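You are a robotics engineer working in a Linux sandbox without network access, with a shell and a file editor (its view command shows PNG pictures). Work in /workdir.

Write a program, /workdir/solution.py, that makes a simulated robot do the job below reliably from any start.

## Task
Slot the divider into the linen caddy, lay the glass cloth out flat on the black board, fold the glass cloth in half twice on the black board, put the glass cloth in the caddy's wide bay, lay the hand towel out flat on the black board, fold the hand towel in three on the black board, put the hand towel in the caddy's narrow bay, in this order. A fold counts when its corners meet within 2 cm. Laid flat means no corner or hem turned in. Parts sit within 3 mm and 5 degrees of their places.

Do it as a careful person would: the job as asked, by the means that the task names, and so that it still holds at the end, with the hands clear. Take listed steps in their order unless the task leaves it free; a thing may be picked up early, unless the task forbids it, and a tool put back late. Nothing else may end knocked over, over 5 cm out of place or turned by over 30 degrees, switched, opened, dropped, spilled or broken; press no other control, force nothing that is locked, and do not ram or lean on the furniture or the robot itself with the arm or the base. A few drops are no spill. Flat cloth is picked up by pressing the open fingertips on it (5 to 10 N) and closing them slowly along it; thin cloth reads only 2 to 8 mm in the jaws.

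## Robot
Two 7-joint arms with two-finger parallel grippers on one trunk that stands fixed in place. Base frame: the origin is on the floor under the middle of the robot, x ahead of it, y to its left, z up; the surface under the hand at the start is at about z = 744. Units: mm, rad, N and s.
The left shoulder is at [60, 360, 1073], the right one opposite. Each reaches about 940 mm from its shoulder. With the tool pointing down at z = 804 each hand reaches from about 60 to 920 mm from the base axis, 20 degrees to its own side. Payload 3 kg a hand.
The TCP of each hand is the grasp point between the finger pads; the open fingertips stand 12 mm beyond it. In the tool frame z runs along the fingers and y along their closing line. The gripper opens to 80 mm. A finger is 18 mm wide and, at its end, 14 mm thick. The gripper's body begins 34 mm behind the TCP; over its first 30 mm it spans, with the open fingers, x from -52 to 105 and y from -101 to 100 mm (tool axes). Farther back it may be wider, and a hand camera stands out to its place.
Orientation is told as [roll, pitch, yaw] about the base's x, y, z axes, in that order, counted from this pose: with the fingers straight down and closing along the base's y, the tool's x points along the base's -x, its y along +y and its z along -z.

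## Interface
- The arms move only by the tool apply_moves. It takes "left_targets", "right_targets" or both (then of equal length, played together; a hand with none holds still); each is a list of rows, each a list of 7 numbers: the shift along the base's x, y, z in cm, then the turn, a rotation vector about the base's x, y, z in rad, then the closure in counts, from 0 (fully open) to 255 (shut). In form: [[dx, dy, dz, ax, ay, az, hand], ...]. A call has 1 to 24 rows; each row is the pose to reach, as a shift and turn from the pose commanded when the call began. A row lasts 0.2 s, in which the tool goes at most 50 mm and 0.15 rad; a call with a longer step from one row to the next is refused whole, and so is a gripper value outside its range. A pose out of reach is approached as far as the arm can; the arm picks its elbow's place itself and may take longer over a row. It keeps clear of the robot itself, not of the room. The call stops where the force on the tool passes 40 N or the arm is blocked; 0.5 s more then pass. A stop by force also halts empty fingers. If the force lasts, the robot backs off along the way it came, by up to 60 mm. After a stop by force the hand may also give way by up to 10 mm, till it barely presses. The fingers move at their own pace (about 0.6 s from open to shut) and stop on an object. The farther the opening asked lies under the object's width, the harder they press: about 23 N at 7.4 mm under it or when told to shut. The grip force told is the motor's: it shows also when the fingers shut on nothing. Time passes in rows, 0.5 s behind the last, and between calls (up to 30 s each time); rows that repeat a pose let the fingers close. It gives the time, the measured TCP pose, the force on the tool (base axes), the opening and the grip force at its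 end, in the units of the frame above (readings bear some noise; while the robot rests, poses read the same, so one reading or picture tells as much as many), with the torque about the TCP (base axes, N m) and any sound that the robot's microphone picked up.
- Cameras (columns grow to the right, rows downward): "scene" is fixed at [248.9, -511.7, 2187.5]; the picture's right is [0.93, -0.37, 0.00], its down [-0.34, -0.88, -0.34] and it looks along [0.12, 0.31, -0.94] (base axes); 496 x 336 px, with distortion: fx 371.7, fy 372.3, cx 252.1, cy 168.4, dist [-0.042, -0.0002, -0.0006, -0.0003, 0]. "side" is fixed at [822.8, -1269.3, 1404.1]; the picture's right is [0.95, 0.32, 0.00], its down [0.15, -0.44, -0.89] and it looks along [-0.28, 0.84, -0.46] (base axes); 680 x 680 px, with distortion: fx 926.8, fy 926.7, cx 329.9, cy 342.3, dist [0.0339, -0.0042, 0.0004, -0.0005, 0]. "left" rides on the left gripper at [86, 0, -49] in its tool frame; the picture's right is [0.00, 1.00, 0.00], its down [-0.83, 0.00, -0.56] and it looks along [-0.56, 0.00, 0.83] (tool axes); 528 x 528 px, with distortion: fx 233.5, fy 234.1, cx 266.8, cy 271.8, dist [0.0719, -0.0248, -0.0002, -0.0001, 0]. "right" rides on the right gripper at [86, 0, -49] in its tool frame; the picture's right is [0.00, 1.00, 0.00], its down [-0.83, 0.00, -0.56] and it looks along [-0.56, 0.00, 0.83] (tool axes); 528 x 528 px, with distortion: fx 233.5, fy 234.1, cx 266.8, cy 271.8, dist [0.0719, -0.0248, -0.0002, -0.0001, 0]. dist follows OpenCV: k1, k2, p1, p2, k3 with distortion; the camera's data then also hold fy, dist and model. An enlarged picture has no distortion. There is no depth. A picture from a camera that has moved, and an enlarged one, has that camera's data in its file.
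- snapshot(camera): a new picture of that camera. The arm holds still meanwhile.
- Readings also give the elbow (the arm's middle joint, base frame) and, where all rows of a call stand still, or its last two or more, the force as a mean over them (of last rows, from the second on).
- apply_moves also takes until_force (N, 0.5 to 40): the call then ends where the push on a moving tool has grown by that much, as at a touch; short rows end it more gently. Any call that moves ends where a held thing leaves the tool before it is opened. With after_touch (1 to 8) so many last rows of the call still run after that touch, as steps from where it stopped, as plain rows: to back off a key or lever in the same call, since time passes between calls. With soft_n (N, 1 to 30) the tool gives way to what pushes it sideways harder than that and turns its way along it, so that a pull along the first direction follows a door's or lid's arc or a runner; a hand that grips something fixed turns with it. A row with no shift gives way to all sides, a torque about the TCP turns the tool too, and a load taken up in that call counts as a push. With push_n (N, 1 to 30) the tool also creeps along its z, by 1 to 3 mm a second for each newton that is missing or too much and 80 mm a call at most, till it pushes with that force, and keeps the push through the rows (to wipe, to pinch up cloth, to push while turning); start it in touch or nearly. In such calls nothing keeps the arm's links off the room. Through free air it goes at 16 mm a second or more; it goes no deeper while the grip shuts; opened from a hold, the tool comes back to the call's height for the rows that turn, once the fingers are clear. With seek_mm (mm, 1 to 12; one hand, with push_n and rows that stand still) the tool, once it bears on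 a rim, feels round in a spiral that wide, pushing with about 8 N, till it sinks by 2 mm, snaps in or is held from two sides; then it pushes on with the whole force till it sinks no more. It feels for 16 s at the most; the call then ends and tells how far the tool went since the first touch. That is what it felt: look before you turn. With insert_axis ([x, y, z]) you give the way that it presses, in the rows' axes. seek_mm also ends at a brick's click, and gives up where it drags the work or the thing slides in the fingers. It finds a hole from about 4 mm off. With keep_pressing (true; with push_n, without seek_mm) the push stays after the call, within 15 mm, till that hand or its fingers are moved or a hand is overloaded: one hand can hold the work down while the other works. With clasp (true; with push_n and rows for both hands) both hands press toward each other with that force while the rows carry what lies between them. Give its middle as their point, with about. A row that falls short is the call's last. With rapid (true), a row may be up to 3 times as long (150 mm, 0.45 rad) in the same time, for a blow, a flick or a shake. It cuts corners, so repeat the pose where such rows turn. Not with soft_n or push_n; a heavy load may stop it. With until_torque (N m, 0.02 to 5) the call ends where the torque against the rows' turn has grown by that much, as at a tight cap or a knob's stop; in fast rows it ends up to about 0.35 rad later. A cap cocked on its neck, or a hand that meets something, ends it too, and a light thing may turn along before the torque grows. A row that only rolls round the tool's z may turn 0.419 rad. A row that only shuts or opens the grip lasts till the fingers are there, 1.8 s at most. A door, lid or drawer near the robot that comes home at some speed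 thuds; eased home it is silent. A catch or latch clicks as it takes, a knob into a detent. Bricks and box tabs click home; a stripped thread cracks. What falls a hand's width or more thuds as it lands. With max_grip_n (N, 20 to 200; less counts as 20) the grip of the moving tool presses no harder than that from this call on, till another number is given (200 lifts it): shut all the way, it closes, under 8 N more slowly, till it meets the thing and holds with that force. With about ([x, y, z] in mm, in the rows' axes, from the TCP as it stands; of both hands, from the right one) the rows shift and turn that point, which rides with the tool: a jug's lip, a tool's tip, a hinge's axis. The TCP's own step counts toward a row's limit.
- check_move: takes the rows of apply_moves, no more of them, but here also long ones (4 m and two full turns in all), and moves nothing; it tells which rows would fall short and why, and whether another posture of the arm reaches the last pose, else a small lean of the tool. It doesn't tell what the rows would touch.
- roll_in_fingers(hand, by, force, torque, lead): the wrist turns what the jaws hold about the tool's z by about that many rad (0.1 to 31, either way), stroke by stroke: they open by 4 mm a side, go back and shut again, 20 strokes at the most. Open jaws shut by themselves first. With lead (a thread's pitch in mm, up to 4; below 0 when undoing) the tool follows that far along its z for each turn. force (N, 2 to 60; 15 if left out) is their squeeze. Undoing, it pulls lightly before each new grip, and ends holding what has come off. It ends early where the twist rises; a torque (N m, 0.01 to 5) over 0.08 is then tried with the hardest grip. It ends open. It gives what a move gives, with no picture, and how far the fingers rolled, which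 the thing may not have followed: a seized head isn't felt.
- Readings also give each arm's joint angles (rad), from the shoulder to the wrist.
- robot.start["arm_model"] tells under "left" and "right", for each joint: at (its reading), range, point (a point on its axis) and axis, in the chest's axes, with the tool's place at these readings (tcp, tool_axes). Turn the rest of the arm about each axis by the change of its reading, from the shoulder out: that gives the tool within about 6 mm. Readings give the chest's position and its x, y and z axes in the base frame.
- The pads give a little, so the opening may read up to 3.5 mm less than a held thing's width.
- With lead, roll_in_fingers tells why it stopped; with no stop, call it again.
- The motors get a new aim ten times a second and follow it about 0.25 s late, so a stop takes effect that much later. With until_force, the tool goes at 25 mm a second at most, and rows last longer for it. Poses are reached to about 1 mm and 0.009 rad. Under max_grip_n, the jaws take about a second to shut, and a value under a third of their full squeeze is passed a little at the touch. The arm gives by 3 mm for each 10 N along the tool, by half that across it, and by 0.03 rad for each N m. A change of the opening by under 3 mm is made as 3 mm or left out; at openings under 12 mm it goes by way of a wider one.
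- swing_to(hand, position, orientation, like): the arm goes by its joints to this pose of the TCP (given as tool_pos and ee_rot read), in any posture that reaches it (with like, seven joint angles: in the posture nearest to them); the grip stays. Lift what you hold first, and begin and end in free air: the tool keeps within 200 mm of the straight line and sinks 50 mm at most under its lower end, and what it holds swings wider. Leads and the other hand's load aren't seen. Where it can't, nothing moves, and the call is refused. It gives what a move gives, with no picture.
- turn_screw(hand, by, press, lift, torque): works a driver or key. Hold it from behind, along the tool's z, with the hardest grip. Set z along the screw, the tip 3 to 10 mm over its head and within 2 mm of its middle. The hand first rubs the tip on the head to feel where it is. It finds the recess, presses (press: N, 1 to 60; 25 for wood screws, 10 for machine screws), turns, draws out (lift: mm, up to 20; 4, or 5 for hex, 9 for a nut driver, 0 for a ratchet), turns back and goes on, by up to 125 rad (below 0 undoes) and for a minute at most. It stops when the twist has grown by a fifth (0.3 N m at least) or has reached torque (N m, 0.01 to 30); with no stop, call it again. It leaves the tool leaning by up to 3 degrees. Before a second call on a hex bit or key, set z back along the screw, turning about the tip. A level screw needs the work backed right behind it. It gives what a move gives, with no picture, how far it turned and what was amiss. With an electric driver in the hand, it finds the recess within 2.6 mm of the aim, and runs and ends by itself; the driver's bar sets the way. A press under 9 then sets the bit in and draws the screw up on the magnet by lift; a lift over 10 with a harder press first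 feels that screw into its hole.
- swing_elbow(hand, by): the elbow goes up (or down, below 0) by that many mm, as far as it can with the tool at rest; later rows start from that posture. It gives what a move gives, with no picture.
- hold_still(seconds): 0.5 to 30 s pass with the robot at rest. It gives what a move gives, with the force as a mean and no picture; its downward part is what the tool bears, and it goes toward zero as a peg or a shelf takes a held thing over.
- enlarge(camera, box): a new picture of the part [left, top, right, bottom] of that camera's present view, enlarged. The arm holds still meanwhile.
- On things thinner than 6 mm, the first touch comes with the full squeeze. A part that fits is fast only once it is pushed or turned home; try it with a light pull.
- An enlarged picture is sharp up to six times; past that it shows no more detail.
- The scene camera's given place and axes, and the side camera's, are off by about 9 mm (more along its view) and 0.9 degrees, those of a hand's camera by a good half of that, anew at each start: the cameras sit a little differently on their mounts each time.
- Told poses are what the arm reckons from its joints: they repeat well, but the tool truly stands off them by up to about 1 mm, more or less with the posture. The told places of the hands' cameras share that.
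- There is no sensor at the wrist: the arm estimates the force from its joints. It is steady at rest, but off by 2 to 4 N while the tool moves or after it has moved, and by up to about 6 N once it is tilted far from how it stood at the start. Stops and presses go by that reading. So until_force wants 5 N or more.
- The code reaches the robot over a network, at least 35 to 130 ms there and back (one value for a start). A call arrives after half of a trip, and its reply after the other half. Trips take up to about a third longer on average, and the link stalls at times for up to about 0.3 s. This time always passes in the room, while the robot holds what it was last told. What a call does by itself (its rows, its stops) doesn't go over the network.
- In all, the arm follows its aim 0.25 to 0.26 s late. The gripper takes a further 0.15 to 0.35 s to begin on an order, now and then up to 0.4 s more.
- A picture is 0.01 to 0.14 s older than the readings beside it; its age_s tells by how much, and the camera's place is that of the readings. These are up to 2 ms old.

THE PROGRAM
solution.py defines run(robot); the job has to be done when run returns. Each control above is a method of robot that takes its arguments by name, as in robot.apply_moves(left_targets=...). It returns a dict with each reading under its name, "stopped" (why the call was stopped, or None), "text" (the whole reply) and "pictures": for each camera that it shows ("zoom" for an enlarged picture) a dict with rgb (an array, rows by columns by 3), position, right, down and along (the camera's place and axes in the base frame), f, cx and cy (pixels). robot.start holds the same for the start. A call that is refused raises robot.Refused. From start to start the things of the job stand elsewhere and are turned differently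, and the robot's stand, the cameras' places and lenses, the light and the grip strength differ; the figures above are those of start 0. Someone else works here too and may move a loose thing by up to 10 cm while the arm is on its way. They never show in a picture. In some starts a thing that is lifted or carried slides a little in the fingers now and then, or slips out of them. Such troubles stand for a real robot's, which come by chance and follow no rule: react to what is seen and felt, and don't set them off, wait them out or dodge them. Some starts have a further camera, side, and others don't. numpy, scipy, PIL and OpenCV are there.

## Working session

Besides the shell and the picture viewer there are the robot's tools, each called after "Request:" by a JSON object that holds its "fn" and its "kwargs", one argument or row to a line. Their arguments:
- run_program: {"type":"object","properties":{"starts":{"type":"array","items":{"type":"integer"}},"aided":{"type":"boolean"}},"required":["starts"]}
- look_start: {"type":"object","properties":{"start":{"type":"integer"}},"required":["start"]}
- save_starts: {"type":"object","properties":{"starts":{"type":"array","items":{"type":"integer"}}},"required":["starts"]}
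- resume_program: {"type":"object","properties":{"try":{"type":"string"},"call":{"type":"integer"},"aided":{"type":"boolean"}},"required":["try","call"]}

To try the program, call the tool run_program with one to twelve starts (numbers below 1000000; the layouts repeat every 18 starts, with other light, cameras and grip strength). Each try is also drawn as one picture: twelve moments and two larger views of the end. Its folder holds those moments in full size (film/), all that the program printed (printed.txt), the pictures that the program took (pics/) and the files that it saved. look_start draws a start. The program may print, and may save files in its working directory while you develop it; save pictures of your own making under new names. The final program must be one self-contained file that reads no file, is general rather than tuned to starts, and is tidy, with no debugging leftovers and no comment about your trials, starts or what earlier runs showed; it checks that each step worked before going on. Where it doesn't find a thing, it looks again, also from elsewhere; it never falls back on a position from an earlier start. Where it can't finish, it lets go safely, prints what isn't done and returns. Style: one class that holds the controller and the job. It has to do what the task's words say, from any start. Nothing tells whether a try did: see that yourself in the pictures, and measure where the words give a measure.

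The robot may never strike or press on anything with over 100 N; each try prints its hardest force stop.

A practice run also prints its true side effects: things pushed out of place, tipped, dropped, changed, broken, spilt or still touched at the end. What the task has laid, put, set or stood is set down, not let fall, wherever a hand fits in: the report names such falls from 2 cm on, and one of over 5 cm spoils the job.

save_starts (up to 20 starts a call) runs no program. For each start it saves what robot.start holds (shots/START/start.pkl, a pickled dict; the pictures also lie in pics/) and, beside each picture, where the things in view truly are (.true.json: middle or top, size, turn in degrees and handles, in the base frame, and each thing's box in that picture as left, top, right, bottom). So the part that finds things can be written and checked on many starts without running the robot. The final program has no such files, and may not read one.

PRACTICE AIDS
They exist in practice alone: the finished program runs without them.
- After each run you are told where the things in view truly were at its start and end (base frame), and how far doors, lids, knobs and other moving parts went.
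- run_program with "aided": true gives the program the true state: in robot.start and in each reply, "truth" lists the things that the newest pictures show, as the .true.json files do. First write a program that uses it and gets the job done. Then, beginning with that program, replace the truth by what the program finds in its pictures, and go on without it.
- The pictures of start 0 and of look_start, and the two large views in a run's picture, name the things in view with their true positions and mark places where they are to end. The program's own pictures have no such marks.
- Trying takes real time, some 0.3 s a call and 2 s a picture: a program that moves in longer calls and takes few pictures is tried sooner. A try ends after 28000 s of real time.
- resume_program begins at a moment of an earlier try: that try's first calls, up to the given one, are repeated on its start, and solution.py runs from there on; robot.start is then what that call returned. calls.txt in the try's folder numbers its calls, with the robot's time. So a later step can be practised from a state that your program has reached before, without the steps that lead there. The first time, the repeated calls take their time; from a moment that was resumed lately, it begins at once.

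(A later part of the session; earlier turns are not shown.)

```bash
cd /workdir && cat src/a_head.py src/g_fold.py
```

```text
"""Fit a linen caddy's divider, then spread, fold and stow a glass cloth and a hand towel.

Lengths are in mm, angles in rad, places in the robot's base frame.
"""
from collections import namedtuple
from itertools import combinations, product, takewhile

import cv2
import numpy as np
from scipy import ndimage
from scipy.optimize import least_squares
from scipy.spatial.transform import Rotation

STEPS = ("slot the divider into the caddy", "lay the glass cloth out flat", "fold the glass cloth in half twice",
         "put the glass cloth in the wide bay", "lay the hand towel out flat", "fold the hand towel in three",
         "put the hand towel in the narrow bay")

HANDS = ("left", "right")
SIDE = {"left": 1.0, "right": -1.0}
OTHER = {"left": "right", "right": "left"}
TOOL_DOWN = np.diag([-1.0, 1.0, -1.0])
UP = np.array([0.0, 0.0, 1.0])
ROUND = np.array([[np.cos(k * np.pi / 8), np.sin(k * np.pi / 8)] for k in range(16)])

# The arm.
UPPER_ARM, FOREARM, WRIST_OFFSET, HAND_LENGTH = 326.6, 392.8, 88.0, 207.0
WRIST_FAR, WRIST_NEAR, WRIST_OUT = 709.0, 205.0, 145.0
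YAW_RANGE = (-3.45, 1.9)                # of the left tool against its arm; mirrored on the right
FINGERTIP = 12.0                        # beyond the TCP
FINGER = 14.0                           # thick
GIVE = 0.3                              # mm for each N along the tool
CAMERA_MOUNT = np.array([86.0, 0.0, -48.0])
FINGER_ROW, PALM_ROW = 0.22, 0.68       # a hand's own parts show below these slopes in its picture
HAND_SPHERES = np.array([[0, 0, -250, 50], [0, 0, -200, 50], [0, 0, -150, 48], [0, 0, -110, 50], [0, 0, -65, 36],
                         [42, -42, -130, 32], [-38, 0, -95, 24], [0, 40, -65, 36], [0, -40, -65, 36],
                         [0, 76, -65, 34], [0, -76, -65, 34], [88, 0, -55, 28], [0, 18, -5, 18], [0, -18, -5, 18]], float)
UNDERSIDE = np.array([[x, y, -34.0] for x in (-52, -10, 34) for y in np.linspace(-101, 101, 15)]
                     + [[x, y, -34.0] for x in (66, 86, 105) for y in (-22, 0, 22)])    # of gripper and camera

# The workplace.
BOARD_Z, TABLE_Z = 744.0, 740.0
RIM_Z, CADDY_FLOOR_Z, CADDY_WALL = 795.0, 746.0, 8.0
CADDY_SIZE = np.array([306.0, 374.0])
SLOT_OFFSET = 23.0                      # from the caddy's middle
DIVIDER_SIZE, DIVIDER_HEIGHT = np.array([288.0, 12.0]), 52.0

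# Handling.
TRAVEL_Z = 890.0
BETWEEN_HANDS = np.array([520.0, 0.0])   # where both hands work best together
ARM_GAP = 22.0                          # kept between the arms
HEM_INSET = 12.0                        # a corner is pinched so far along its hem
DOUBLE_INSETS = (31.0, 28.0)            # and so far on a doubled cloth, from its crease and from its loose side
HEM_SLACK = 1.5                         # each hand gives so much, as a taut hem snaps aside when let go
HEM_LIP = 29.0                          # the strip along a pinched hem that stands upright in the fingers
HEM_FOOT = 15.0                         # how far that strip stands out under the fingertips
FOLD_PULL = {2: 22.0, 3: 8.0, 4: 3.0}   # how far ahead of an evenly falling way a fold needs the hands, by its layers
RUN_UP = 100.0                          # a hanging cloth starts so far behind the place of its free end
NEAREST_X = 215.0                       # and no nearer to the trunk than this
DOUBLE_BITE = 38.0                      # so much is taken of two hems at once
HEM_TILT, HEM_DROP = 0.54, 22.0         # a turned hem is let go by hands that lean so far, from so high
WAD = 9.0                               # a hem that holds the fingers farther apart is crumpled
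SKIM = (0.45, 0.25)                     # the finger beside one hem, or several, aims so high over the board
RIDGE = 60.0                            # so much of a folded cloth's end is pinched up to carry it
HEM_FLAP = 15.0                         # so much of two hems is doubled over in the fingers
PINCH_PUSH = 7.5                        # N
HANDS_APART = 135.0                     # along a divider that one hand passes to the other
DIVIDER_BITE = 13.0                     # the TCP under the divider's top

# A cloth: its sides, how thick one layer is, how much of a hem the fingers take, and its layers once folded.
Cloth = namedtuple("Cloth", "name long short layer bite layers")
GLASS_CLOTH = Cloth("glass cloth", 427.0, 309.0, 2.0, 26.0, 4)
HAND_TOWEL = Cloth("hand towel", 354.0, 244.0, 3.7, 27.0, 3)

# A tool pose: TCP, turn about the vertical, opening, and lean (a rotation vector; None: as reach needs).
Pose = namedtuple("Pose", "at yaw opening lean", defaults=(None, None, None))

# A tip of a cloth's outline: its place, the ways along its two edges, the angle between these, how much
# it looks like a corner that lies open, how much is missing of such a corner, and how often it has been tried.
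Tip = namedtuple("Tip", "at edges angle square blunt misses", defaults=(0.0, 0.0))

# A planned hang: how awkward it is, the tips, their nips and poses, the stages up and down, the place with its
# first side toward the held hem, and whether the cloth is turned over.
Hang = namedtuple("Hang", "cost tips nips poses up down place flips")

# A planned fold: how awkward it is, the corners that move, their nips and poses, the stages that lift them,
# the arch that follows, the corners that stay, the footprint and the layers that result, and the hands
# that have to take two loose corners at once.
Fold = namedtuple("Fold", "cost near nips poses up arch far after layers loose")

# A planned carry of a folded cloth: how awkward it is, the packet with its first side toward the end that is
# held, the nip and its pose, the stages that lift it, and the direction and yaw with which it is laid down.
Carry = namedtuple("Carry", "cost packet nips poses up way yaw")


class Trouble(Exception):
    """A step did not work."""


def unit(v):
    v = np.asarray(v, float)
    return v / max(np.linalg.norm(v), 1e-9)


def heading(angle):
    return np.array([np.cos(angle), np.sin(angle)])


def angle_of(v):
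    return float(np.arctan2(v[1], v[0]))


def normal_of(v):
    return np.array([-v[1], v[0]])


def wrap(angle, period=2 * np.pi):
    return (angle + period / 2) % period - period / 2


def count_near(places, xy):
    return sum(np.linalg.norm(place - xy) < 60 for place in places)


def loft(cloth, layers):
    """How high so many layers of a cloth lie when nothing presses them."""
    return (1.8 * layers - 0.6) * cloth.layer


def at_height(xy, z):
    return np.array([xy[0], xy[1], z], float)


def turn(vector):
    return cv2.Rodrigues(np.asarray(vector, float))[0]


def turn_between(first, second):
    return Rotation.from_matrix(second @ first.T).as_rotvec()


def tool_axes(yaw, lean):
    return turn(lean) @ turn(yaw * UP) @ TOOL_DOWN


def lean_toward(way):
    """The lean that points the fingers toward a level direction, by as many rad as that is long."""
    return at_height(-normal_of(way), 0.0)


def fingertips(pose):
    return pose.at + FINGERTIP * tool_axes(pose.yaw, pose.lean)[:, 2]


class Nip(namedtuple("Nip", "at closing opening dip cost astride stacked", defaults=(0.0, 0.0, False, False))):
    """A way to pinch cloth: where, along what line and from what opening the fingers close, by what angle the
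    finger behind dips under the one ahead, how much less it is liked than the best way, whether both
    fingers stand beside the cloth, and whether they have to take several hems at once."""

    @staticmethod
    def at_edge(at, inward, bite, thickness, gap=9.0):
        """One finger on the cloth and one beside it, which turns the edge up between them."""
        return Nip(at + (bite - gap) / 2 * inward, inward, bite + gap, (thickness + 1) / (bite + gap + FINGER))

    def fingers(self):
        return self.at + np.outer((1, -1), self.closing) * (self.opening + FINGER) / 2


class Arch(namedtuple("Arch", "goals way rise pull yaws peek")):
    """The way of two hands over a fold: where the fingertips end, the direction, the height, the yaws, and by
    how much the hands lean on the way so as to see ahead."""

    def moved(self, shifts):
        """The arch with its two goals shifted, but as far apart as before."""
        left, right = (self.goals[hand] + at_height(shift, 0.0) for hand, shift in zip(HANDS, shifts))
        half = unit(left - right) * np.linalg.norm(self.goals["left"] - self.goals["right"]) / 2
        return self._replace(goals={hand: (left + right) / 2 + SIDE[hand] * half for hand in HANDS})


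    # ------------------------------------------------------------------ folding

    def measure(self, cloth, frame, layers):
        """The outline and the corners of a folded cloth that should have the size of a footprint and lie about there."""
        outline = self.find_cloth(cloth, frame.middle, 380.0, layers)
        corners, blunt = outline.corners(frame.yaw)
        errors = side_lengths(corners) - np.tile(frame.size, 2)
        self.dbg("measured", outline=outline.points, layers=layers, size=frame.size, errors=errors, blunt=blunt, strays=outline.strays(corners), corners=corners.round().tolist())
        if np.abs(errors * (2, 1, 2, 1)).max() > self.leeway or outline.strays(corners) > self.leeway * 0.4:
            raise Trouble("the %s isn't folded true" % cloth.name)
        return outline, corners

    def approach(self, cloth, outline, plan, wary):
        """Take the hands over their nips; if wary, False where the cloth no longer lies within its outline."""
        if self.travel(self.over(plan.nips, plan.poses, 135)):
            return False
        shown = np.concatenate([outline.edges_shown(self.picture(hand), cloth) for hand in plan.nips])
        self.dbg("pair", shown=np.mean(shown), count=len(shown), nips={h: tuple(n) for h, n in plan.nips.items()})
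        return not wary or np.sum(~shown) <= 0.2 * len(shown)

    def shove(self, cloth, frame, layers, toward, plan_next, bar=np.inf):
        """Slide a folded cloth toward a place, as far as the board goes and turned as best suits the next step.

        Returns its new footprint; None, with nothing moved, if the next step wouldn't cost less than a bar there.
        """
        best = bar, None
        for swing in sorted(np.arange(6, -7, -1) * 0.29, key=abs):
            goal = Frame(self.board.middle, frame.yaw + swing, frame.size)
            room = self.board.size / 2 - 32 - np.abs(self.board.local(goal.corners())).max(axis=0)
            if 0.2 * abs(swing) < best[0] and room.min() >= 0:
                goal = goal._replace(middle=self.board.world(np.clip(self.board.local(toward), -room, room)))
                plans = [plan_next(goal._replace(yaw=goal.yaw + play)) for play in (-0.12, 0.12)]
                cost = 0.2 * abs(swing) + max(plan.cost if plan else np.inf for plan in plans)
                best = (cost, goal) if cost < best[0] - 0.05 else best
        if best[1]:
            self.slide(*(f._replace(middle=f.world((-25, 0))) for f in (frame, best[1])), layers * cloth.layer / 2)
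        elif bar == np.inf:
            raise Trouble("the %s can't be brought within reach" % cloth.name)
        return best[1]

    def arch_stages(self, arch):
        """The stages from over the fold down to where the hem is let go, and on; None for one out of reach.

        The third rolls the fold to its place, as lower down a pull only drags the whole cloth. The hands lean
        ahead and keep the cloth taut, so that the hem falls forward.
        """
        rise, pull = arch.rise, arch.pull
        path = ((rise - 10, rise - 30), (rise - 20, rise - 34), (0.6 * rise - pull, 0.6 * rise), (0.36 * rise - pull, 0.36 * rise),
                (HEM_DROP - 4 - 0.3 * pull, HEM_DROP), (-20.0, HEM_DROP + 8))
        for (back, up), tilt in zip(path, [arch.peek] + [-HEM_TILT] * 5):
            points = {h: goal + at_height(-back * arch.way, up) for h, goal in arch.goals.items()}
            yield self.stance(points, arch.yaws, lean=lean_toward(tilt * arch.way))

    def fold_options(self, cloth, near, far, insets, layers, shift):
        """The ways to bring two corners, one for each hand, toward two others so that so many layers result.

        For a first fold the cloth is lifted whole and its free end laid down where the held one lay, or by a shift
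        further in; the hands lay the lower part and come back with the upper. A second fold is turned over.
        """
        held, short_of = layers // 2, (cloth.long / 3 + 3) * (cloth.layers - layers == 1)
        span, across = np.mean([far[h] - near[h] for h in HANDS], axis=0), unit(near["left"] - near["right"])
        length, bite = np.linalg.norm(span), (cloth.bite, DOUBLE_BITE)[held - 1]
        rise, flap = (length - short_of) / 2, HEM_FLAP * (held > 1)
        if layers > 2:
            inward = way = unit(span)
            far, lifts = {h: far[h] - bite / 2 * way for h in HANDS}, [(0.65 * rise, 0.8 * rise)]
        else:
            inward = unit(span - (span @ across) * across)
            way, far = -inward, {h: near[h] + shift * inward for h in HANDS}
            lifts = [(0.24 * length, 0.56 * length), (0.24 * length, length + 5), (shift - RUN_UP, length + 14), (shift - RUN_UP + 20, length - 3),
                     (shift + 93, length - 64), (shift + length - rise + 12, rise - 18)]
        after = Frame.around([at - back * way for at in far.values() for back in (0, length - rise)], angle_of(way))
        nips = {h: Nip.at_edge(near[h] - SIDE[h] * insets[h] * across, inward, bite, held * cloth.layer, 7.0)._replace(stacked=held > 1)
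                for h in HANDS}
        runs = {h: (far[h] - nips[h].at) @ way - short_of - flap for h in HANDS}
        goals = {h: at_height(nips[h].at + runs[h] * way - SIDE[h] * HEM_SLACK * across, BOARD_Z + 0.6 * loft(cloth, layers)) for h in HANDS}
        for cost, poses in self.pinch_stances(nips, held * cloth.layer):
            arch = Arch(goals, way, rise - flap, FOLD_PULL[layers], {h: poses[h].yaw for h in HANDS}, 0.3 * (short_of > 0))
            stages = list(takewhile(bool, self.arch_stages(arch)))
            up = len(stages) == 6 and [self.stance({h: at_height(nips[h].at + ahead * inward, BOARD_Z + height) for h in HANDS}, arch.yaws)
                                       for ahead, height in [(34.0, 48.0)] + lifts]
            if up and all(up) and min(pose.at[0] for stage in up for pose in stage.values()) > NEAREST_X:
                upright = sum(np.linalg.norm(pose.lean + lean_toward(HEM_TILT * way)) for pose in stages[4].values())
                cost += sum(0.2 * SIDE[h] * heading(arch.yaws[h]) @ across + 0.2 for h in HANDS) + 3 * upright
                cost += max(60 - min(self.arm_gap(poses), self.arm_gap(stages[4])), 0) / 40
                cost += max(self.board.outside(after.corners()).max() + 45, 0) / 100
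                yield Fold(cost, near, nips, poses, up, arch, far, after, layers, [min(HANDS, key=insets.get)] * (held - 1))

    def plan_fold(self, cloth, corners, layers):
        """The best fold into so many layers across the side between the first two corners; None if there is none.

        Before a fold into four layers that side is the crease. A fold into three carries the second corner toward
        the first; any other may go either way.
        """
        insets = np.repeat(DOUBLE_INSETS if layers == 4 else (HEM_INSET, HEM_INSET), 2)
        ends, options = [[1, 2], [2, 1]] + [[0, 3], [3, 0]] * (layers != 3), []
        for end, shift in product(np.array(ends), (0.0,) if layers > 2 else (20.0, 60.0, 100.0, 140.0)):
            if abs(wrap(angle_of(corners[end[0]] - corners[end[1]]) - 1.25)) < 1.7:
                near, far, inset = (dict(zip(HANDS, pair)) for pair in (corners[end], corners[end ^ 1], insets[end]))
                options += self.fold_options(cloth, near, far, inset, layers, shift)
        return min(options, key=lambda plan: plan.cost, default=None)

    def stays_behind(self, hand, cloth, plan):
        """Whether a hand that has lifted a corner still sees a hem behind the place of its pinch."""
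        nip, inward = plan.nips[hand], unit(plan.near[OTHER[hand]] - plan.near[hand])
        hem = hem_seen(self.picture(hand), cloth, self.board, at_height(nip.at, BOARD_Z), -nip.closing, np.outer(np.arange(14.0, 44.0), inward), 50.0)
        self.dbg("behind", hand=hand, count=int(np.sum(np.array(hem) > 0)), w=[self.width(h) for h in HANDS])
        return np.sum(np.array(hem) > 0) > 15

    def take_corners(self, cloth, plan):
        """Pinch two corners with all their layers and lift them a little; False if they lie on the board again."""
        if not self.pinch(plan.nips, plan.poses, 4.0, at_height(8 * plan.nips["left"].closing, 25)):
            return False
        self.move(plan.up[:1], 24.0)
        if all(map(self.holds, HANDS)) and max(map(self.width, HANDS)) < WAD and not any(self.stays_behind(h, cloth, plan) for h in plan.loose):
            return True
        self.put_back(plan.nips, plan.poses)
        return False

    def corner_shift(self, hand, cloth, expected, way, across, length):
        """How far from where it is expected a hand's camera sees a corner, ahead and to the left; nan if unseen."""
        view = self.picture(hand)
        view.last_row = 0.3
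        ahead, aside = corner_seen(view, cloth, self.board, expected, np.array([way, SIDE[hand] * across]))
        crease = expected + at_height((ahead - length) * way + aside * SIDE[hand] * across, 7.0)
        found = [] if np.isnan(aside) else hem_seen(view, cloth, self.board, crease, -way, np.outer(np.arange(-45.0, -10.0), SIDE[hand] * across), 50.0)
        return np.array([ahead, aside * SIDE[hand], np.median(found) if len(found) > 5 else np.nan])

    def fold(self, cloth, outline, plan, wary):
        """Carry two corners over, steering by the two that stay; False if it hasn't taken them up.

        A lower part that has been laid with a corner turned in is lifted and laid again.
        """
        def go(stages, pace):
            if self.move(stages, pace) or not all(map(self.holds, HANDS)):
                raise Trouble("the %s has slipped or caught" % cloth.name)

        def look():
            return np.array([self.corner_shift(h, cloth, arch.goals[h] + offsets[h], way, across, plan.after.size[0]) for h in HANDS])

        if not (self.approach(cloth, outline, plan, wary) and self.take_corners(cloth, plan)):
            return False
        arch, way = plan.arch, plan.arch.way
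        across = normal_of(way) * np.sign(normal_of(way) @ (plan.far["left"] - plan.far["right"]))
        offsets = {h: at_height(plan.far[h], outline.z) - arch.goals[h] for h in HANDS}
        stages = list(self.arch_stages(arch))
        for attempt in range(3 if plan.layers == 2 else 1):
            go(plan.up[1 + (attempt > 0):], 38.0)
            go(stages[:1], 24.0)
            seen = look()
            self.dbg("fold up", seen=seen.tolist())
            if seen[0, 1] - seen[1, 1] > -12:
                break
        ahead, aside, _ = np.nan_to_num(np.where(np.isnan(seen), seen[::-1], seen)).T
        arch = arch.moved(np.outer(ahead, way) + aside.mean() * across)
        stages = [new or old for new, old in zip(self.arch_stages(arch), stages)]
        go(stages[1:5], 24.0)
        self.dbg("fold top", seen=look().tolist())
        self.dbg("fold down", way=way, w=[self.width(h) for h in HANDS], lean=[self.pose(h).lean for h in HANDS], goals=arch.goals)
        self.grip(HANDS, [20.0])
        self.dbg("opened")
        self.move(stages[5:], 12.0)
        self.dbg("stroked")
        self.move([self.shifted(HANDS, 100 * UP)])
        self.dbg("landed", pics=[self.picture(h).size for h in HANDS])
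        self.held = list(plan.after.corners()[::3]) * 3
        return True

    def fold_again(self, cloth, sheet):
        """Make the second fold of a cloth that lies about a footprint, its hems ahead.

        Returns the packet's footprint, with its first side leading to an end that has only hems.
        """
        for attempt in range(8):
            outline, corners = self.measure(cloth, sheet, 2)
            sheet = Frame.through(corners)._replace(size=sheet.size)
            corners = np.roll(corners, int(cloth is GLASS_CLOTH), axis=0)
            plan = self.plan_fold(cloth, corners, cloth.layers) if self.board.outside(corners).max() < -10 else None
            self.log("second fold", plan and plan.cost)
            lying, bar = Frame.through(corners), plan.cost - (2.0 if attempt or cloth is HAND_TOWEL else 0.1) if plan else np.inf
            goal = self.shove(cloth, lying, 2, BETWEEN_HANDS, lambda frame: self.plan_fold(cloth, frame.corners(), cloth.layers), bar)
            if goal:
                sheet = Frame(goal.middle, sheet.yaw + goal.yaw - lying.yaw, sheet.size)
            elif self.fold(cloth, outline, plan, attempt % 3 < 2):
                return plan.after.facing(sheet.yaw + np.pi / 2 * (cloth is HAND_TOWEL))
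        raise Trouble("the %s can't be taken up for its second fold" % cloth.name)
```

```bash
cd /workdir && cat src/c_motion.py src/e_pinch.py
```

```text
class LinenJob:
    """The controller and the job."""

    def __init__(self, robot):
        self.robot = robot
        self.state = robot.start
        chest = np.array(robot.start["chest position"])
        self.shoulder = {h: chest + robot.start["arm_model"][h]["point"][0] for h in HANDS}
        self.opening = {h: 80.0 for h in HANDS}
        self.sunk = {h: 0.0 for h in HANDS}
        self.mount = {h: np.zeros(6) for h in HANDS}
        self.tint = {}
        self.held = []
        self.arm_room = ARM_GAP
        self.table = self.board = self.caddy = self.slot = self.heap = None

    # ------------------------------------------------------------------ arm geometry

    def tcp(self, hand):
        return np.array(self.state[hand + "_tool_pos"], float)

    def axes(self, hand):
        return Rotation.from_euler("xyz", self.state[hand + "_ee_rot"]).as_matrix() @ TOOL_DOWN

    def width(self, hand):
        return float(self.state[hand + "_width"])

    def force(self, hand):
        return np.array(self.state[hand + "_force"], float)

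    def push(self, hand):
        return -self.force(hand) @ self.axes(hand)[:, 2]

    def bearing(self, hand, at):
        return angle_of(np.asarray(at)[:2] - self.shoulder[hand][:2])

    def pose(self, hand):
        """The present pose, with the yaw counted within the wrist's range."""
        at, axes = self.tcp(hand), self.axes(hand)
        cross = np.cross(-UP, axes[:, 2])
        lean = unit(cross) * np.arctan2(np.linalg.norm(cross), -axes[2, 2])
        yaw = angle_of((turn(-lean) @ axes @ TOOL_DOWN)[:, 0])
        middle = self.bearing(hand, at) + SIDE[hand] * np.mean(YAW_RANGE)
        return Pose(at, middle + wrap(yaw - middle), self.opening[hand], lean)

    def yaws(self, hand, at, yaw, period=np.pi):
        """Those of the equivalent yaws that the wrist can take at a place."""
        bearing = self.bearing(hand, at)
        options = bearing + wrap(yaw - bearing, period) + period * np.arange(-2, 3)
        return [y for y in options if YAW_RANGE[0] <= SIDE[hand] * (y - bearing) <= YAW_RANGE[1]]

    def needed_lean(self, hand, at):
        """The least outward lean of the fingers with which a place is reached; None if there is none."""
        offset = np.asarray(at) - self.shoulder[hand]
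        tilt = np.linspace(-0.7, 1.3, 401)
        out = np.hypot(*offset[:2]) - HAND_LENGTH * np.sin(tilt) - WRIST_OFFSET * np.cos(tilt)
        up = offset[2] + HAND_LENGTH * np.cos(tilt) - WRIST_OFFSET * np.sin(tilt)
        span = np.hypot(out, up)
        fits = tilt[(span <= WRIST_FAR) & (span >= WRIST_NEAR) & (out >= WRIST_OUT)]
        return float(fits[np.argmin(np.abs(fits))]) if len(fits) else None

    def lean_for(self, hand, at):
        tilt = self.needed_lean(hand, at)
        if tilt is None:
            raise Trouble("a place is out of the %s hand's reach" % hand)
        return lean_toward(heading(self.bearing(hand, at)) * tilt)

    def wrist(self, hand, at, along):
        """Where the wrist is, from the shoulder, with the TCP at a place and the fingers along a direction."""
        offset = at - HAND_LENGTH * along - self.shoulder[hand]
        return offset - WRIST_OFFSET * unit(offset - (offset @ along) * along)

    def reaches(self, hand, pose):
        wrist = self.wrist(hand, pose.at, tool_axes(pose.yaw, pose.lean)[:, 2])
        twist = SIDE[hand] * (pose.yaw - self.bearing(hand, pose.at))
        return (WRIST_NEAR <= np.linalg.norm(wrist) <= WRIST_FAR and np.hypot(*wrist[:2]) >= WRIST_OUT
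                and YAW_RANGE[0] <= twist <= YAW_RANGE[1])

    def clears(self, pose):
        """Whether gripper and camera keep off the table and the caddy in a pose."""
        under = pose.at + UNDERSIDE @ tool_axes(pose.yaw, pose.lean).T
        return bool(np.all(under[:, 2] > np.where(self.caddy.outside(under) < 6, RIM_Z + 1.5, BOARD_Z + 9)))

    def fitted(self, hand, point, yaw, lean, axis):
        """The pose with the fingertips at a point that leans about an axis no further than it must; or None."""
        for tilt in np.outer(np.arange(33) * 0.04, (1, -1)).ravel()[1:]:
            leaning = lean + tilt * axis
            pose = Pose(point - FINGERTIP * tool_axes(yaw, leaning)[:, 2], yaw, None, leaning)
            if self.reaches(hand, pose) and self.clears(pose):
                return pose
        return None

    def stance(self, points, yaws, dips=None, lean=0.0):
        """Poses that bring the fingertips of one hand or both to points; None if there are none.

        Hands that come close lean apart. With dips, a hand leans by these along its closing line and by no more.
        """
        best = None
        for splay in np.arange(5) * 0.08:
            poses = {}
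            for hand, point in points.items():
                wish = lean + lean_toward(splay * unit(points.get(OTHER[hand], point) - point))
                axis = lean_toward(heading(yaws[hand] if dips else self.bearing(hand, point)))
                poses[hand] = self.fitted(hand, point, yaws[hand], (wish @ axis) * axis + dips[hand] if dips else wish, axis)
                if poses[hand] is None:
                    return best
            spare = np.inf if len(poses) == 1 else self.arm_gap(poses) - self.arm_room
            if spare > max(30 - 100 * splay, 0):
                return poses
            best = best or (poses if spare > 0 else None)
        return best

    def arm_spheres(self, hand, pose):
        """Spheres (x, y, z, radius) that cover forearm, wrist, gripper and camera in a pose."""
        lean = self.lean_for(hand, pose.at) if pose.lean is None else pose.lean
        axes, shoulder = tool_axes(pose.yaw, lean), self.shoulder[hand]
        wrist = self.wrist(hand, pose.at, axes[:, 2])
        span, ahead = np.linalg.norm(wrist), unit(wrist)
        foot = (UPPER_ARM ** 2 - FOREARM ** 2 + span ** 2) / (2 * span)
        elbow = foot * ahead + np.sqrt(max(UPPER_ARM ** 2 - foot ** 2, 0)) * unit(UP - ahead[2] * ahead)
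        plate = at_height(unit(normal_of(ahead)), 0.0)
        links = [[*(shoulder + wrist + t * (elbow - wrist) + aside * plate), radius]
                 for t, aside, radius in ((0, 0, 58), (0, 80, 50), (0.17, 75, 48), (0.35, 55, 48), (0.45, 0, 60),
                                          (0.63, 0, 65), (0.8, 0, 80), (1, 0, 100))]
        return np.vstack([links, np.c_[pose.at + HAND_SPHERES[:, :3] @ axes.T, HAND_SPHERES[:, 3]]])

    def arm_gap(self, poses):
        """The clearance between the two arms in these poses."""
        a, b = (self.arm_spheres(hand, poses[hand]) for hand in HANDS)
        return float((np.linalg.norm(a[:, None, :3] - b[None, :, :3], axis=2) - a[:, None, 3] - b[None, :, 3]).min())

    # ------------------------------------------------------------------ moving

    def apply(self, rows, **options):
        """Play rows of (TCP, tool axes, opening) for one hand or both."""
        for hand, poses in rows.items():
            axes = self.axes(hand)
            origin = self.tcp(hand) + self.sunk[hand] * axes[:, 2]
            options[hand + "_targets"] = [
                [*((at - origin) / 10).tolist(), *turn_between(axes, aim).tolist(), int(round(255 * (1 - gap / 80)))]
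                for at, aim, gap in poses]
        self.state = self.robot.apply_moves(**options)
        for hand, poses in rows.items():
            self.opening[hand] = poses[-1][2]
            self.sunk[hand] = GIVE * max(self.push(hand), 0) * ("push_n" in options and not self.state["stopped"])
        return self.state["stopped"]

    def leg(self, hand, start, end, count):
        """Rows that lead from one pose to the next."""
        rest = start.lean - self.lean_for(hand, start.at) if end.lean is None else None
        rows = []
        for t in np.arange(count + 1) / count:
            at = start.at + t * (end.at - start.at)
            if end.lean is None:
                lean = self.lean_for(hand, at) + (1 - t) * rest
            else:
                lean = start.lean + t * (end.lean - start.lean)
            rows.append((at, tool_axes(start.yaw + t * (end.yaw - start.yaw), lean), end.opening))
        return rows, end._replace(lean=lean)

    def move(self, stages, pace=44.0, **options):
        """Lead hands through stages of {hand: pose}, at so many mm a row. Returns why it stopped, if it did."""
        rapid = pace > 46
        turn_pace = 0.36 if rapid else 0.135
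        now = {hand: self.pose(hand) for hand in stages[0]}
        rows = {hand: [] for hand in now}
        for stage in stages:
            goals = {hand: Pose(now[hand].at if goal.at is None else np.asarray(goal.at, float),
                                now[hand].yaw if goal.yaw is None else goal.yaw,
                                now[hand].opening if goal.opening is None else goal.opening, goal.lean)
                     for hand, goal in stage.items()}
            count = max(1, *(int(np.ceil(np.linalg.norm(goals[h].at - now[h].at) / pace)) for h in now))
            while True:
                legs = {hand: self.leg(hand, now[hand], goals[hand], count) for hand in now}
                widest = max(np.linalg.norm(turn_between(a[1], b[1]))
                             for part, _ in legs.values() for a, b in zip(part, part[1:]))
                if widest <= turn_pace:
                    break
                count = max(count + 1, int(count * widest / turn_pace))
            for hand, (part, now[hand]) in legs.items():
                rows[hand] += part[1:]
        if rapid:
            options["rapid"] = True
        return self.play(rows, **options)

    def play(self, rows, **options):
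        """Play any number of rows; two hands whose arms meet lean apart and go on. Returns why it stopped, if it did."""
        splays = 3 * (len(rows) > 1)
        while all(rows.values()):
            stopped = self.apply({hand: rows[hand][:24] for hand in rows}, **options)
            misses = np.max([[np.linalg.norm(self.tcp(hand) - at) for at, _, _ in rows[hand][:24]] for hand in rows], axis=0)
            reached = 24 if misses[-1] < 12 else np.argmin(misses)
            rows = {hand: rows[hand][reached:] for hand in rows}
            if splays and (stopped or reached < 24) and "other arm" in self.state["text"]:
                splays -= 1
                self.log("SPLAY", reached)
                for hand in rows:
                    tilt = turn(lean_toward(0.1 * unit((self.tcp(OTHER[hand]) - self.tcp(hand))[:2])))
                    here = self.tcp(hand), self.axes(hand), self.opening[hand]
                    rows[hand] = [(at, tilt @ axes, gap) for at, axes, gap in [here] + rows[hand]]
            elif stopped or not reached:
                return stopped or "fell short"
        return None

    def go(self, stages, pace=44.0):
        """A move that has to arrive."""
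        stopped = self.move(stages, pace)
        if stopped:
            raise Trouble("a move ended early: %s" % stopped)

    def in_place(self, hand, openings, lean=np.zeros(3)):
        """Rows in which a hand stays where it is, but for leaning further and working its fingers."""
        return [(self.tcp(hand) + self.sunk[hand] * self.axes(hand)[:, 2], turn(lean) @ self.axes(hand), gap) for gap in openings]

    def grip(self, hands, openings, **options):
        return self.apply({hand: self.in_place(hand, openings) for hand in hands}, **options)

    def rest_pose(self, hand):
        at = at_height(self.shoulder[hand][:2] + 400 * heading(0.75 * SIDE[hand]), 1080)
        return Pose(at, 0.0, 80.0, np.zeros(3))

    def camera_pose(self, hand, eye, yaw, tilt):
        """The pose that puts a hand's camera at a place, the fingers tilted back under it by an angle."""
        lean = lean_toward(-heading(yaw) * tilt)
        return Pose(eye - tool_axes(yaw, lean) @ CAMERA_MOUNT, yaw, 80.0, lean)

    def route_gap(self, stages):
        """The least clearance between the arms on the way through pairs of poses."""
        return min(self.arm_gap({h: Pose(*(p + t * (q - p) for p, q in zip(a[h], b[h]))) for h in HANDS})
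                   for a, b in zip(stages, stages[1:]) for t in np.linspace(0, 1, 10))

    def travel(self, goals):
        """Take empty hands to poses by way of free air; a hand without one is parked. Returns why it stopped, if it did."""
        def shifted(poses, apart):
            across = at_height(unit((poses["left"].at - poses["right"].at)[:2]), 0.0)
            moved = {}
            for hand, pose in poses.items():
                pose = pose._replace(at=at_height(pose.at, max(pose.at[2], TRAVEL_Z)))
                aside = pose._replace(at=pose.at + SIDE[hand] * apart * across)
                moved[hand] = aside if self.reaches(hand, aside) else pose
            return moved

        def parked(hand, pose):
            rest = self.rest_pose(hand)
            return rest._replace(yaw=self.bearing(hand, rest.at) + pose.yaw - self.bearing(hand, pose.at))

        goals = {hand: goals.get(hand) or self.rest_pose(hand) for hand in HANDS}
        now = {hand: self.pose(hand) for hand in HANDS}
        first, last, out, back = shifted(now, 0), shifted(goals, 0), shifted(now, 90), shifted(goals, 90)
        detours = [[], [back], [out], [out, back]] + [[{**first, h: back[h]}, back] for h in HANDS]
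        detours.append([out] + [{h: parked(h, poses[h]) for h in HANDS} for poses in (now, goals)] + [back])
        wanted = min(50, self.arm_gap(first) - 3, self.arm_gap(last) - 3)
        detour = next((d for d in detours if self.route_gap([first, *d, last]) > wanted), detours[-1])
        stages = [first] * int(min(p.at[2] for p in now.values()) < TRAVEL_Z - 30) + detour + [last]
        stages += [goals] * int(min(p.at[2] for p in goals.values()) < TRAVEL_Z)
        return self.move(stages, 100.0)

    def untwist(self):
        """Bring back up an elbow that has swung aside, as the clearance between the arms counts on that."""
        for hand in HANDS:
            pose, angles = self.pose(hand), self.state[hand + "_joint angles"]
            ahead = unit(self.wrist(hand, pose.at, self.axes(hand)[:, 2])[:2])
            elbow = self.state[hand + "_elbow"] - self.shoulder[hand]
            if abs(elbow[:2] @ normal_of(ahead)) > 110 or abs(angles[2]) > 1.0:
                base = -SIDE[hand] * angle_of(ahead)
                like = [base, np.arctan2(elbow[:2] @ ahead, elbow[2]) - 0.255, 0.0, angles[3], 0.0, angles[5],
                        base + SIDE[hand] * pose.yaw]
                self.log("untwist", hand, elbow[:2] @ normal_of(ahead), angles)
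                try:
                    self.state = self.robot.swing_to(hand=hand, position=pose.at.tolist(), like=[float(a) for a in like],
                                                     orientation=list(self.state[hand + "_ee_rot"]))
                except self.robot.Refused:
                    continue
                self.log("untwisted", self.state[hand + "_joint angles"])

    # ------------------------------------------------------------------ pinching cloth

    def surface(self, nip):
        """The height of what lies under the higher of the two fingers."""
        return self.level(nip.fingers(), 9.0)

    def nips(self, cloth, outline, tip, toward=(0.0, 0.0)):
        """The ways to pinch a tip of the cloth; toward is where the other hand will hold it."""
        inward = unit(tip.edges[0] + tip.edges[1])
        nips = []
        if tip.square > 0.4:
            for along, across in (tip.edges, tip.edges[::-1]):
                nip = Nip.at_edge(tip.at + (HEM_INSET + tip.blunt) * along, across, cloth.bite + 5 * tip.misses, cloth.layer)
                nips.append(nip._replace(cost=0.7 * tip.misses))
        for skew in (0.0, 0.4, -0.4, 0.8, -0.8):
            closing = heading(angle_of(inward) + np.pi / 2 + skew)
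            cost = 0.5 * abs(skew) + 2.0 * (tip.square > 0.4)
            for depth in (32.0, 24.0):
                low, high = outline.span(tip.at + depth * inward, closing)
                if high - low < 68:
                    at = tip.at + depth * inward + (low + high) / 2 * closing
                    nips.append(Nip(at, closing, min(high - low + 24, 80.0), 0.0, cost + 0.5 * tip.misses, True))
                    break
            if high - low > 50:
                nips.append(Nip(tip.at + 36 * inward, closing, 54.0, 0.0, cost + 0.3))
        for nip in nips:
            crowded = self.heap is not None and self.heap.outside(nip.fingers()).min() < 25
            stepped = self.board.outside(nip.fingers()).prod() < 0
            yield nip._replace(cost=nip.cost + 8.0 * crowded + 1.2 * stepped + 0.7 * (nip.closing @ toward) ** 2)

    def pinch_stances(self, nips, thickness):
        """Every set of poses in which the hands can make these nips, each with how awkward it is."""
        points = {h: at_height(nip.at, self.surface(nip) + thickness) for h, nip in nips.items()}
        dips = {h: lean_toward(nip.dip * nip.closing) for h, nip in nips.items()}
        for yaws in product(*(self.yaws(h, nip.at, angle_of(nip.closing) - np.pi / 2) for h, nip in nips.items())):
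            poses = self.stance(points, dict(zip(nips, yaws)), dips)
            if poses:
                yield sum(nips[h].cost + 2 * np.linalg.norm(poses[h].lean - dips[h]) for h in nips), poses

    def holds(self, hand):
        return self.opening[hand] == 0 and self.width(hand) > 0.45

    @staticmethod
    def over(nips, poses, height):
        """The poses with the open fingertips a height over their nips."""
        return {h: p._replace(at=p.at + (height + 9 * np.linalg.norm(p.lean)) * UP, opening=nips[h].opening)
                for h, p in poses.items()}

    def bear(self, hands, rows=3):
        """Let the fingertips sink till they press on something."""
        for _ in range(5):
            if min(map(self.push, hands)) > 4.5 and min(self.sunk[h] for h in hands) > 0:
                return
            self.apply({h: self.in_place(h, [self.opening[h]] * rows) for h in hands}, push_n=PINCH_PUSH)

    def press(self, nips, poses, slack):
        """Press the open fingertips down, from slack mm over the poses on.

        False if the hands haven't got there; two hands then keep farther apart the next time.
        """
        if self.move([self.over(nips, poses, slack + 12), self.over(nips, poses, slack)], 30.0) == "fell short":
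            self.arm_room += 12.0 * (len(poses) > 1)
            self.log("PRESS FELL SHORT", self.arm_room, self.state["text"][:200])
            self.move([self.shifted(poses, 100 * UP)])
            return False
        self.bear(poses, int(4 + slack / 3))
        return True

    def skimming_tilts(self, nips):
        """Feel how thick the hems are; returns by how much each hand must dip for its finger behind to skim the board."""
        def dip(hand):
            return self.axes(hand)[2, 1] * np.sign(self.axes(hand)[:2, 1] @ nips[hand].closing)

        def level(hand, ahead):
            return fingertips(self.pose(hand))[2] + ahead * dip(hand)

        floors = {h: level(h, -nip.opening / 2 - FINGER) for h, nip in nips.items() if nip.dip}
        if floors:
            self.apply({h: self.in_place(h, [nips[h].opening] * 3, lean_toward((0.2 * nips[h].dip - dip(h)) * nips[h].closing))
                        for h in floors}, push_n=PINCH_PUSH)
            self.bear(floors)
        steps = {h: level(h, nips[h].opening / 2) - floor for h, floor in floors.items()}
        self.log("felt", {h: (round(floors[h] - self.surface(nips[h]), 1), round(steps[h], 1)) for h in steps})
        return {h: (step - SKIM[nips[h].stacked]) / (nips[h].opening + FINGER) - dip(h) for h, step in steps.items()}

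    def pinch(self, nips, poses, slack, lift):
        """Press the open fingertips down, close them along the cloth and lift.

        Fingers that stand on the bare board are eased off it, as they would jam.
        Returns whether every hand holds; if not, all have let go again.
        """
        if not self.press(nips, poses, slack):
            return False
        tilts = self.skimming_tilts(nips)
        eased = {h: [(self.tcp(h) + 0.8 * UP, self.axes(h), gap) for gap in [nip.opening] * 2 + [0.0] * 2]
                 for h, nip in nips.items() if nip.astride}
        if eased:
            self.apply(eased)
        pressed = {h: self.in_place(h, [nip.opening] * 2 + [0.0] * 2, lean_toward(tilts.get(h, 0.0) * nip.closing))
                   for h, nip in nips.items() if not nip.astride}
        if pressed:
            self.apply(pressed, push_n=PINCH_PUSH)
        if max(map(self.width, poses)) > 20:
            self.grip(poses, [0.0])
        self.log("pinched", [(h, nips[h].dip > 0, fingertips(self.pose(h))[2] - self.surface(nips[h]), self.width(h), self.state[h + "_finger_force"], self.force(h)[2]) for h in poses])
        stopped = self.move([self.shifted(poses, lift)])
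        self.log("lifted", [self.width(h) for h in poses])
        if not stopped and all(map(self.holds, poses)):
            return True
        self.put_back(nips, poses)
        return False

    def put_back(self, nips, poses):
        """Lower whatever has been pinched up to where it lay, and let go."""
        if any(map(self.holds, poses)):
            self.move([{h: p._replace(at=p.at + at_height(-4 * nips[h].closing * (nips[h].dip > 0), 5)) for h, p in poses.items()}], 24.0)
        self.let_go(poses)

    def shifted(self, hands, shift):
        """The stage in which hands have moved on by a shift without turning."""
        return {h: self.pose(h)._replace(at=self.tcp(h) + shift) for h in hands}

    def let_go(self, hands, away=(0.0, 0.0), opening=60.0):
        """Open the fingers and draw them off the cloth; a leaning hand rises as they part."""
        rise = max(abs(self.axes(h)[2, 1]) for h in hands) * opening / 2
        if rise > 3:
            self.grip(hands, [max(map(self.width, hands)) + 14])
            self.move([self.shifted(hands, at_height(0.5 * np.asarray(away), rise))])
        self.grip(hands, [opening])
        self.move([self.shifted(hands, at_height(away, height)) for height in (28, 110)])

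    @staticmethod
    def raised(poses, opening):
        """The poses raised so that the lower finger of a leaning hand keeps the height of the fingertips' middle."""
        return {h: p._replace(at=p.at + abs(tool_axes(p.yaw, p.lean)[2, 1]) * (opening / 2 + FINGER) * UP) for h, p in poses.items()}

    def lay_hem(self, way, tilted, opening, stroked, pressed=False):
        """Let go of a hem that stands upright under both hands, stroke it over forward and, if asked, press it down.

        The fingers open when they are so far ahead and down as tilted says, and go on to stroked.
        """
        def stage(ahead, down):
            poses = self.stance({h: fingertips(pose) + at_height(ahead * way, -down) for h, pose in start.items()},
                                {h: pose.yaw for h, pose in start.items()})
            return self.raised(poses or self.shifted(HANDS, 0.0), opening - 2 * FINGER)

        start = {h: self.pose(h) for h in HANDS}
        self.move([stage(*tilted)], 12.0)
        self.dbg("tilted")
        self.grip(HANDS, [opening])
        self.dbg("opened")
        self.move([stage(*stroked)], 12.0)
        self.dbg("stroked")
        if pressed:
            self.bear(HANDS)
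        self.move([self.shifted(HANDS, height * UP) for height in (28, 110)])

    def slide(self, start, goal, thickness):
        """Press on a thing, the fingers along its second side, and slide it from one footprint to another."""
        swing, options = wrap(goal.yaw - start.yaw), []
        for hand in HANDS:
            nips = {hand: Nip(start.middle, start.axes[1], 70.0)}
            for cost, poses in self.pinch_stances(nips, thickness):
                end = self.stance({hand: at_height(goal.middle, fingertips(poses[hand])[2])},
                                  {hand: poses[hand].yaw + swing}, {hand: np.zeros(3)})
                if end:
                    options.append((cost + 2 * np.linalg.norm(end[hand].lean) + 0.05 * abs(end[hand].yaw), hand, nips, poses, end))
        if not options:
            raise Trouble("what has to be slid lies out of reach")
        _, hand, nips, poses, end = min(options, key=lambda option: option[0])
        if not self.travel(self.over(nips, poses, 70)) and self.press(nips, poses, 7.0):
            sunk = (poses[hand].at - self.tcp(hand))[2] + self.sunk[hand]
            self.move([{hand: end[hand]._replace(at=end[hand].at - sunk * UP)}], 20.0, push_n=PINCH_PUSH - 1)
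            self.log("slid", fingertips(self.pose(hand)), self.force(hand))
            self.move([self.shifted([hand], 100 * UP)])
```

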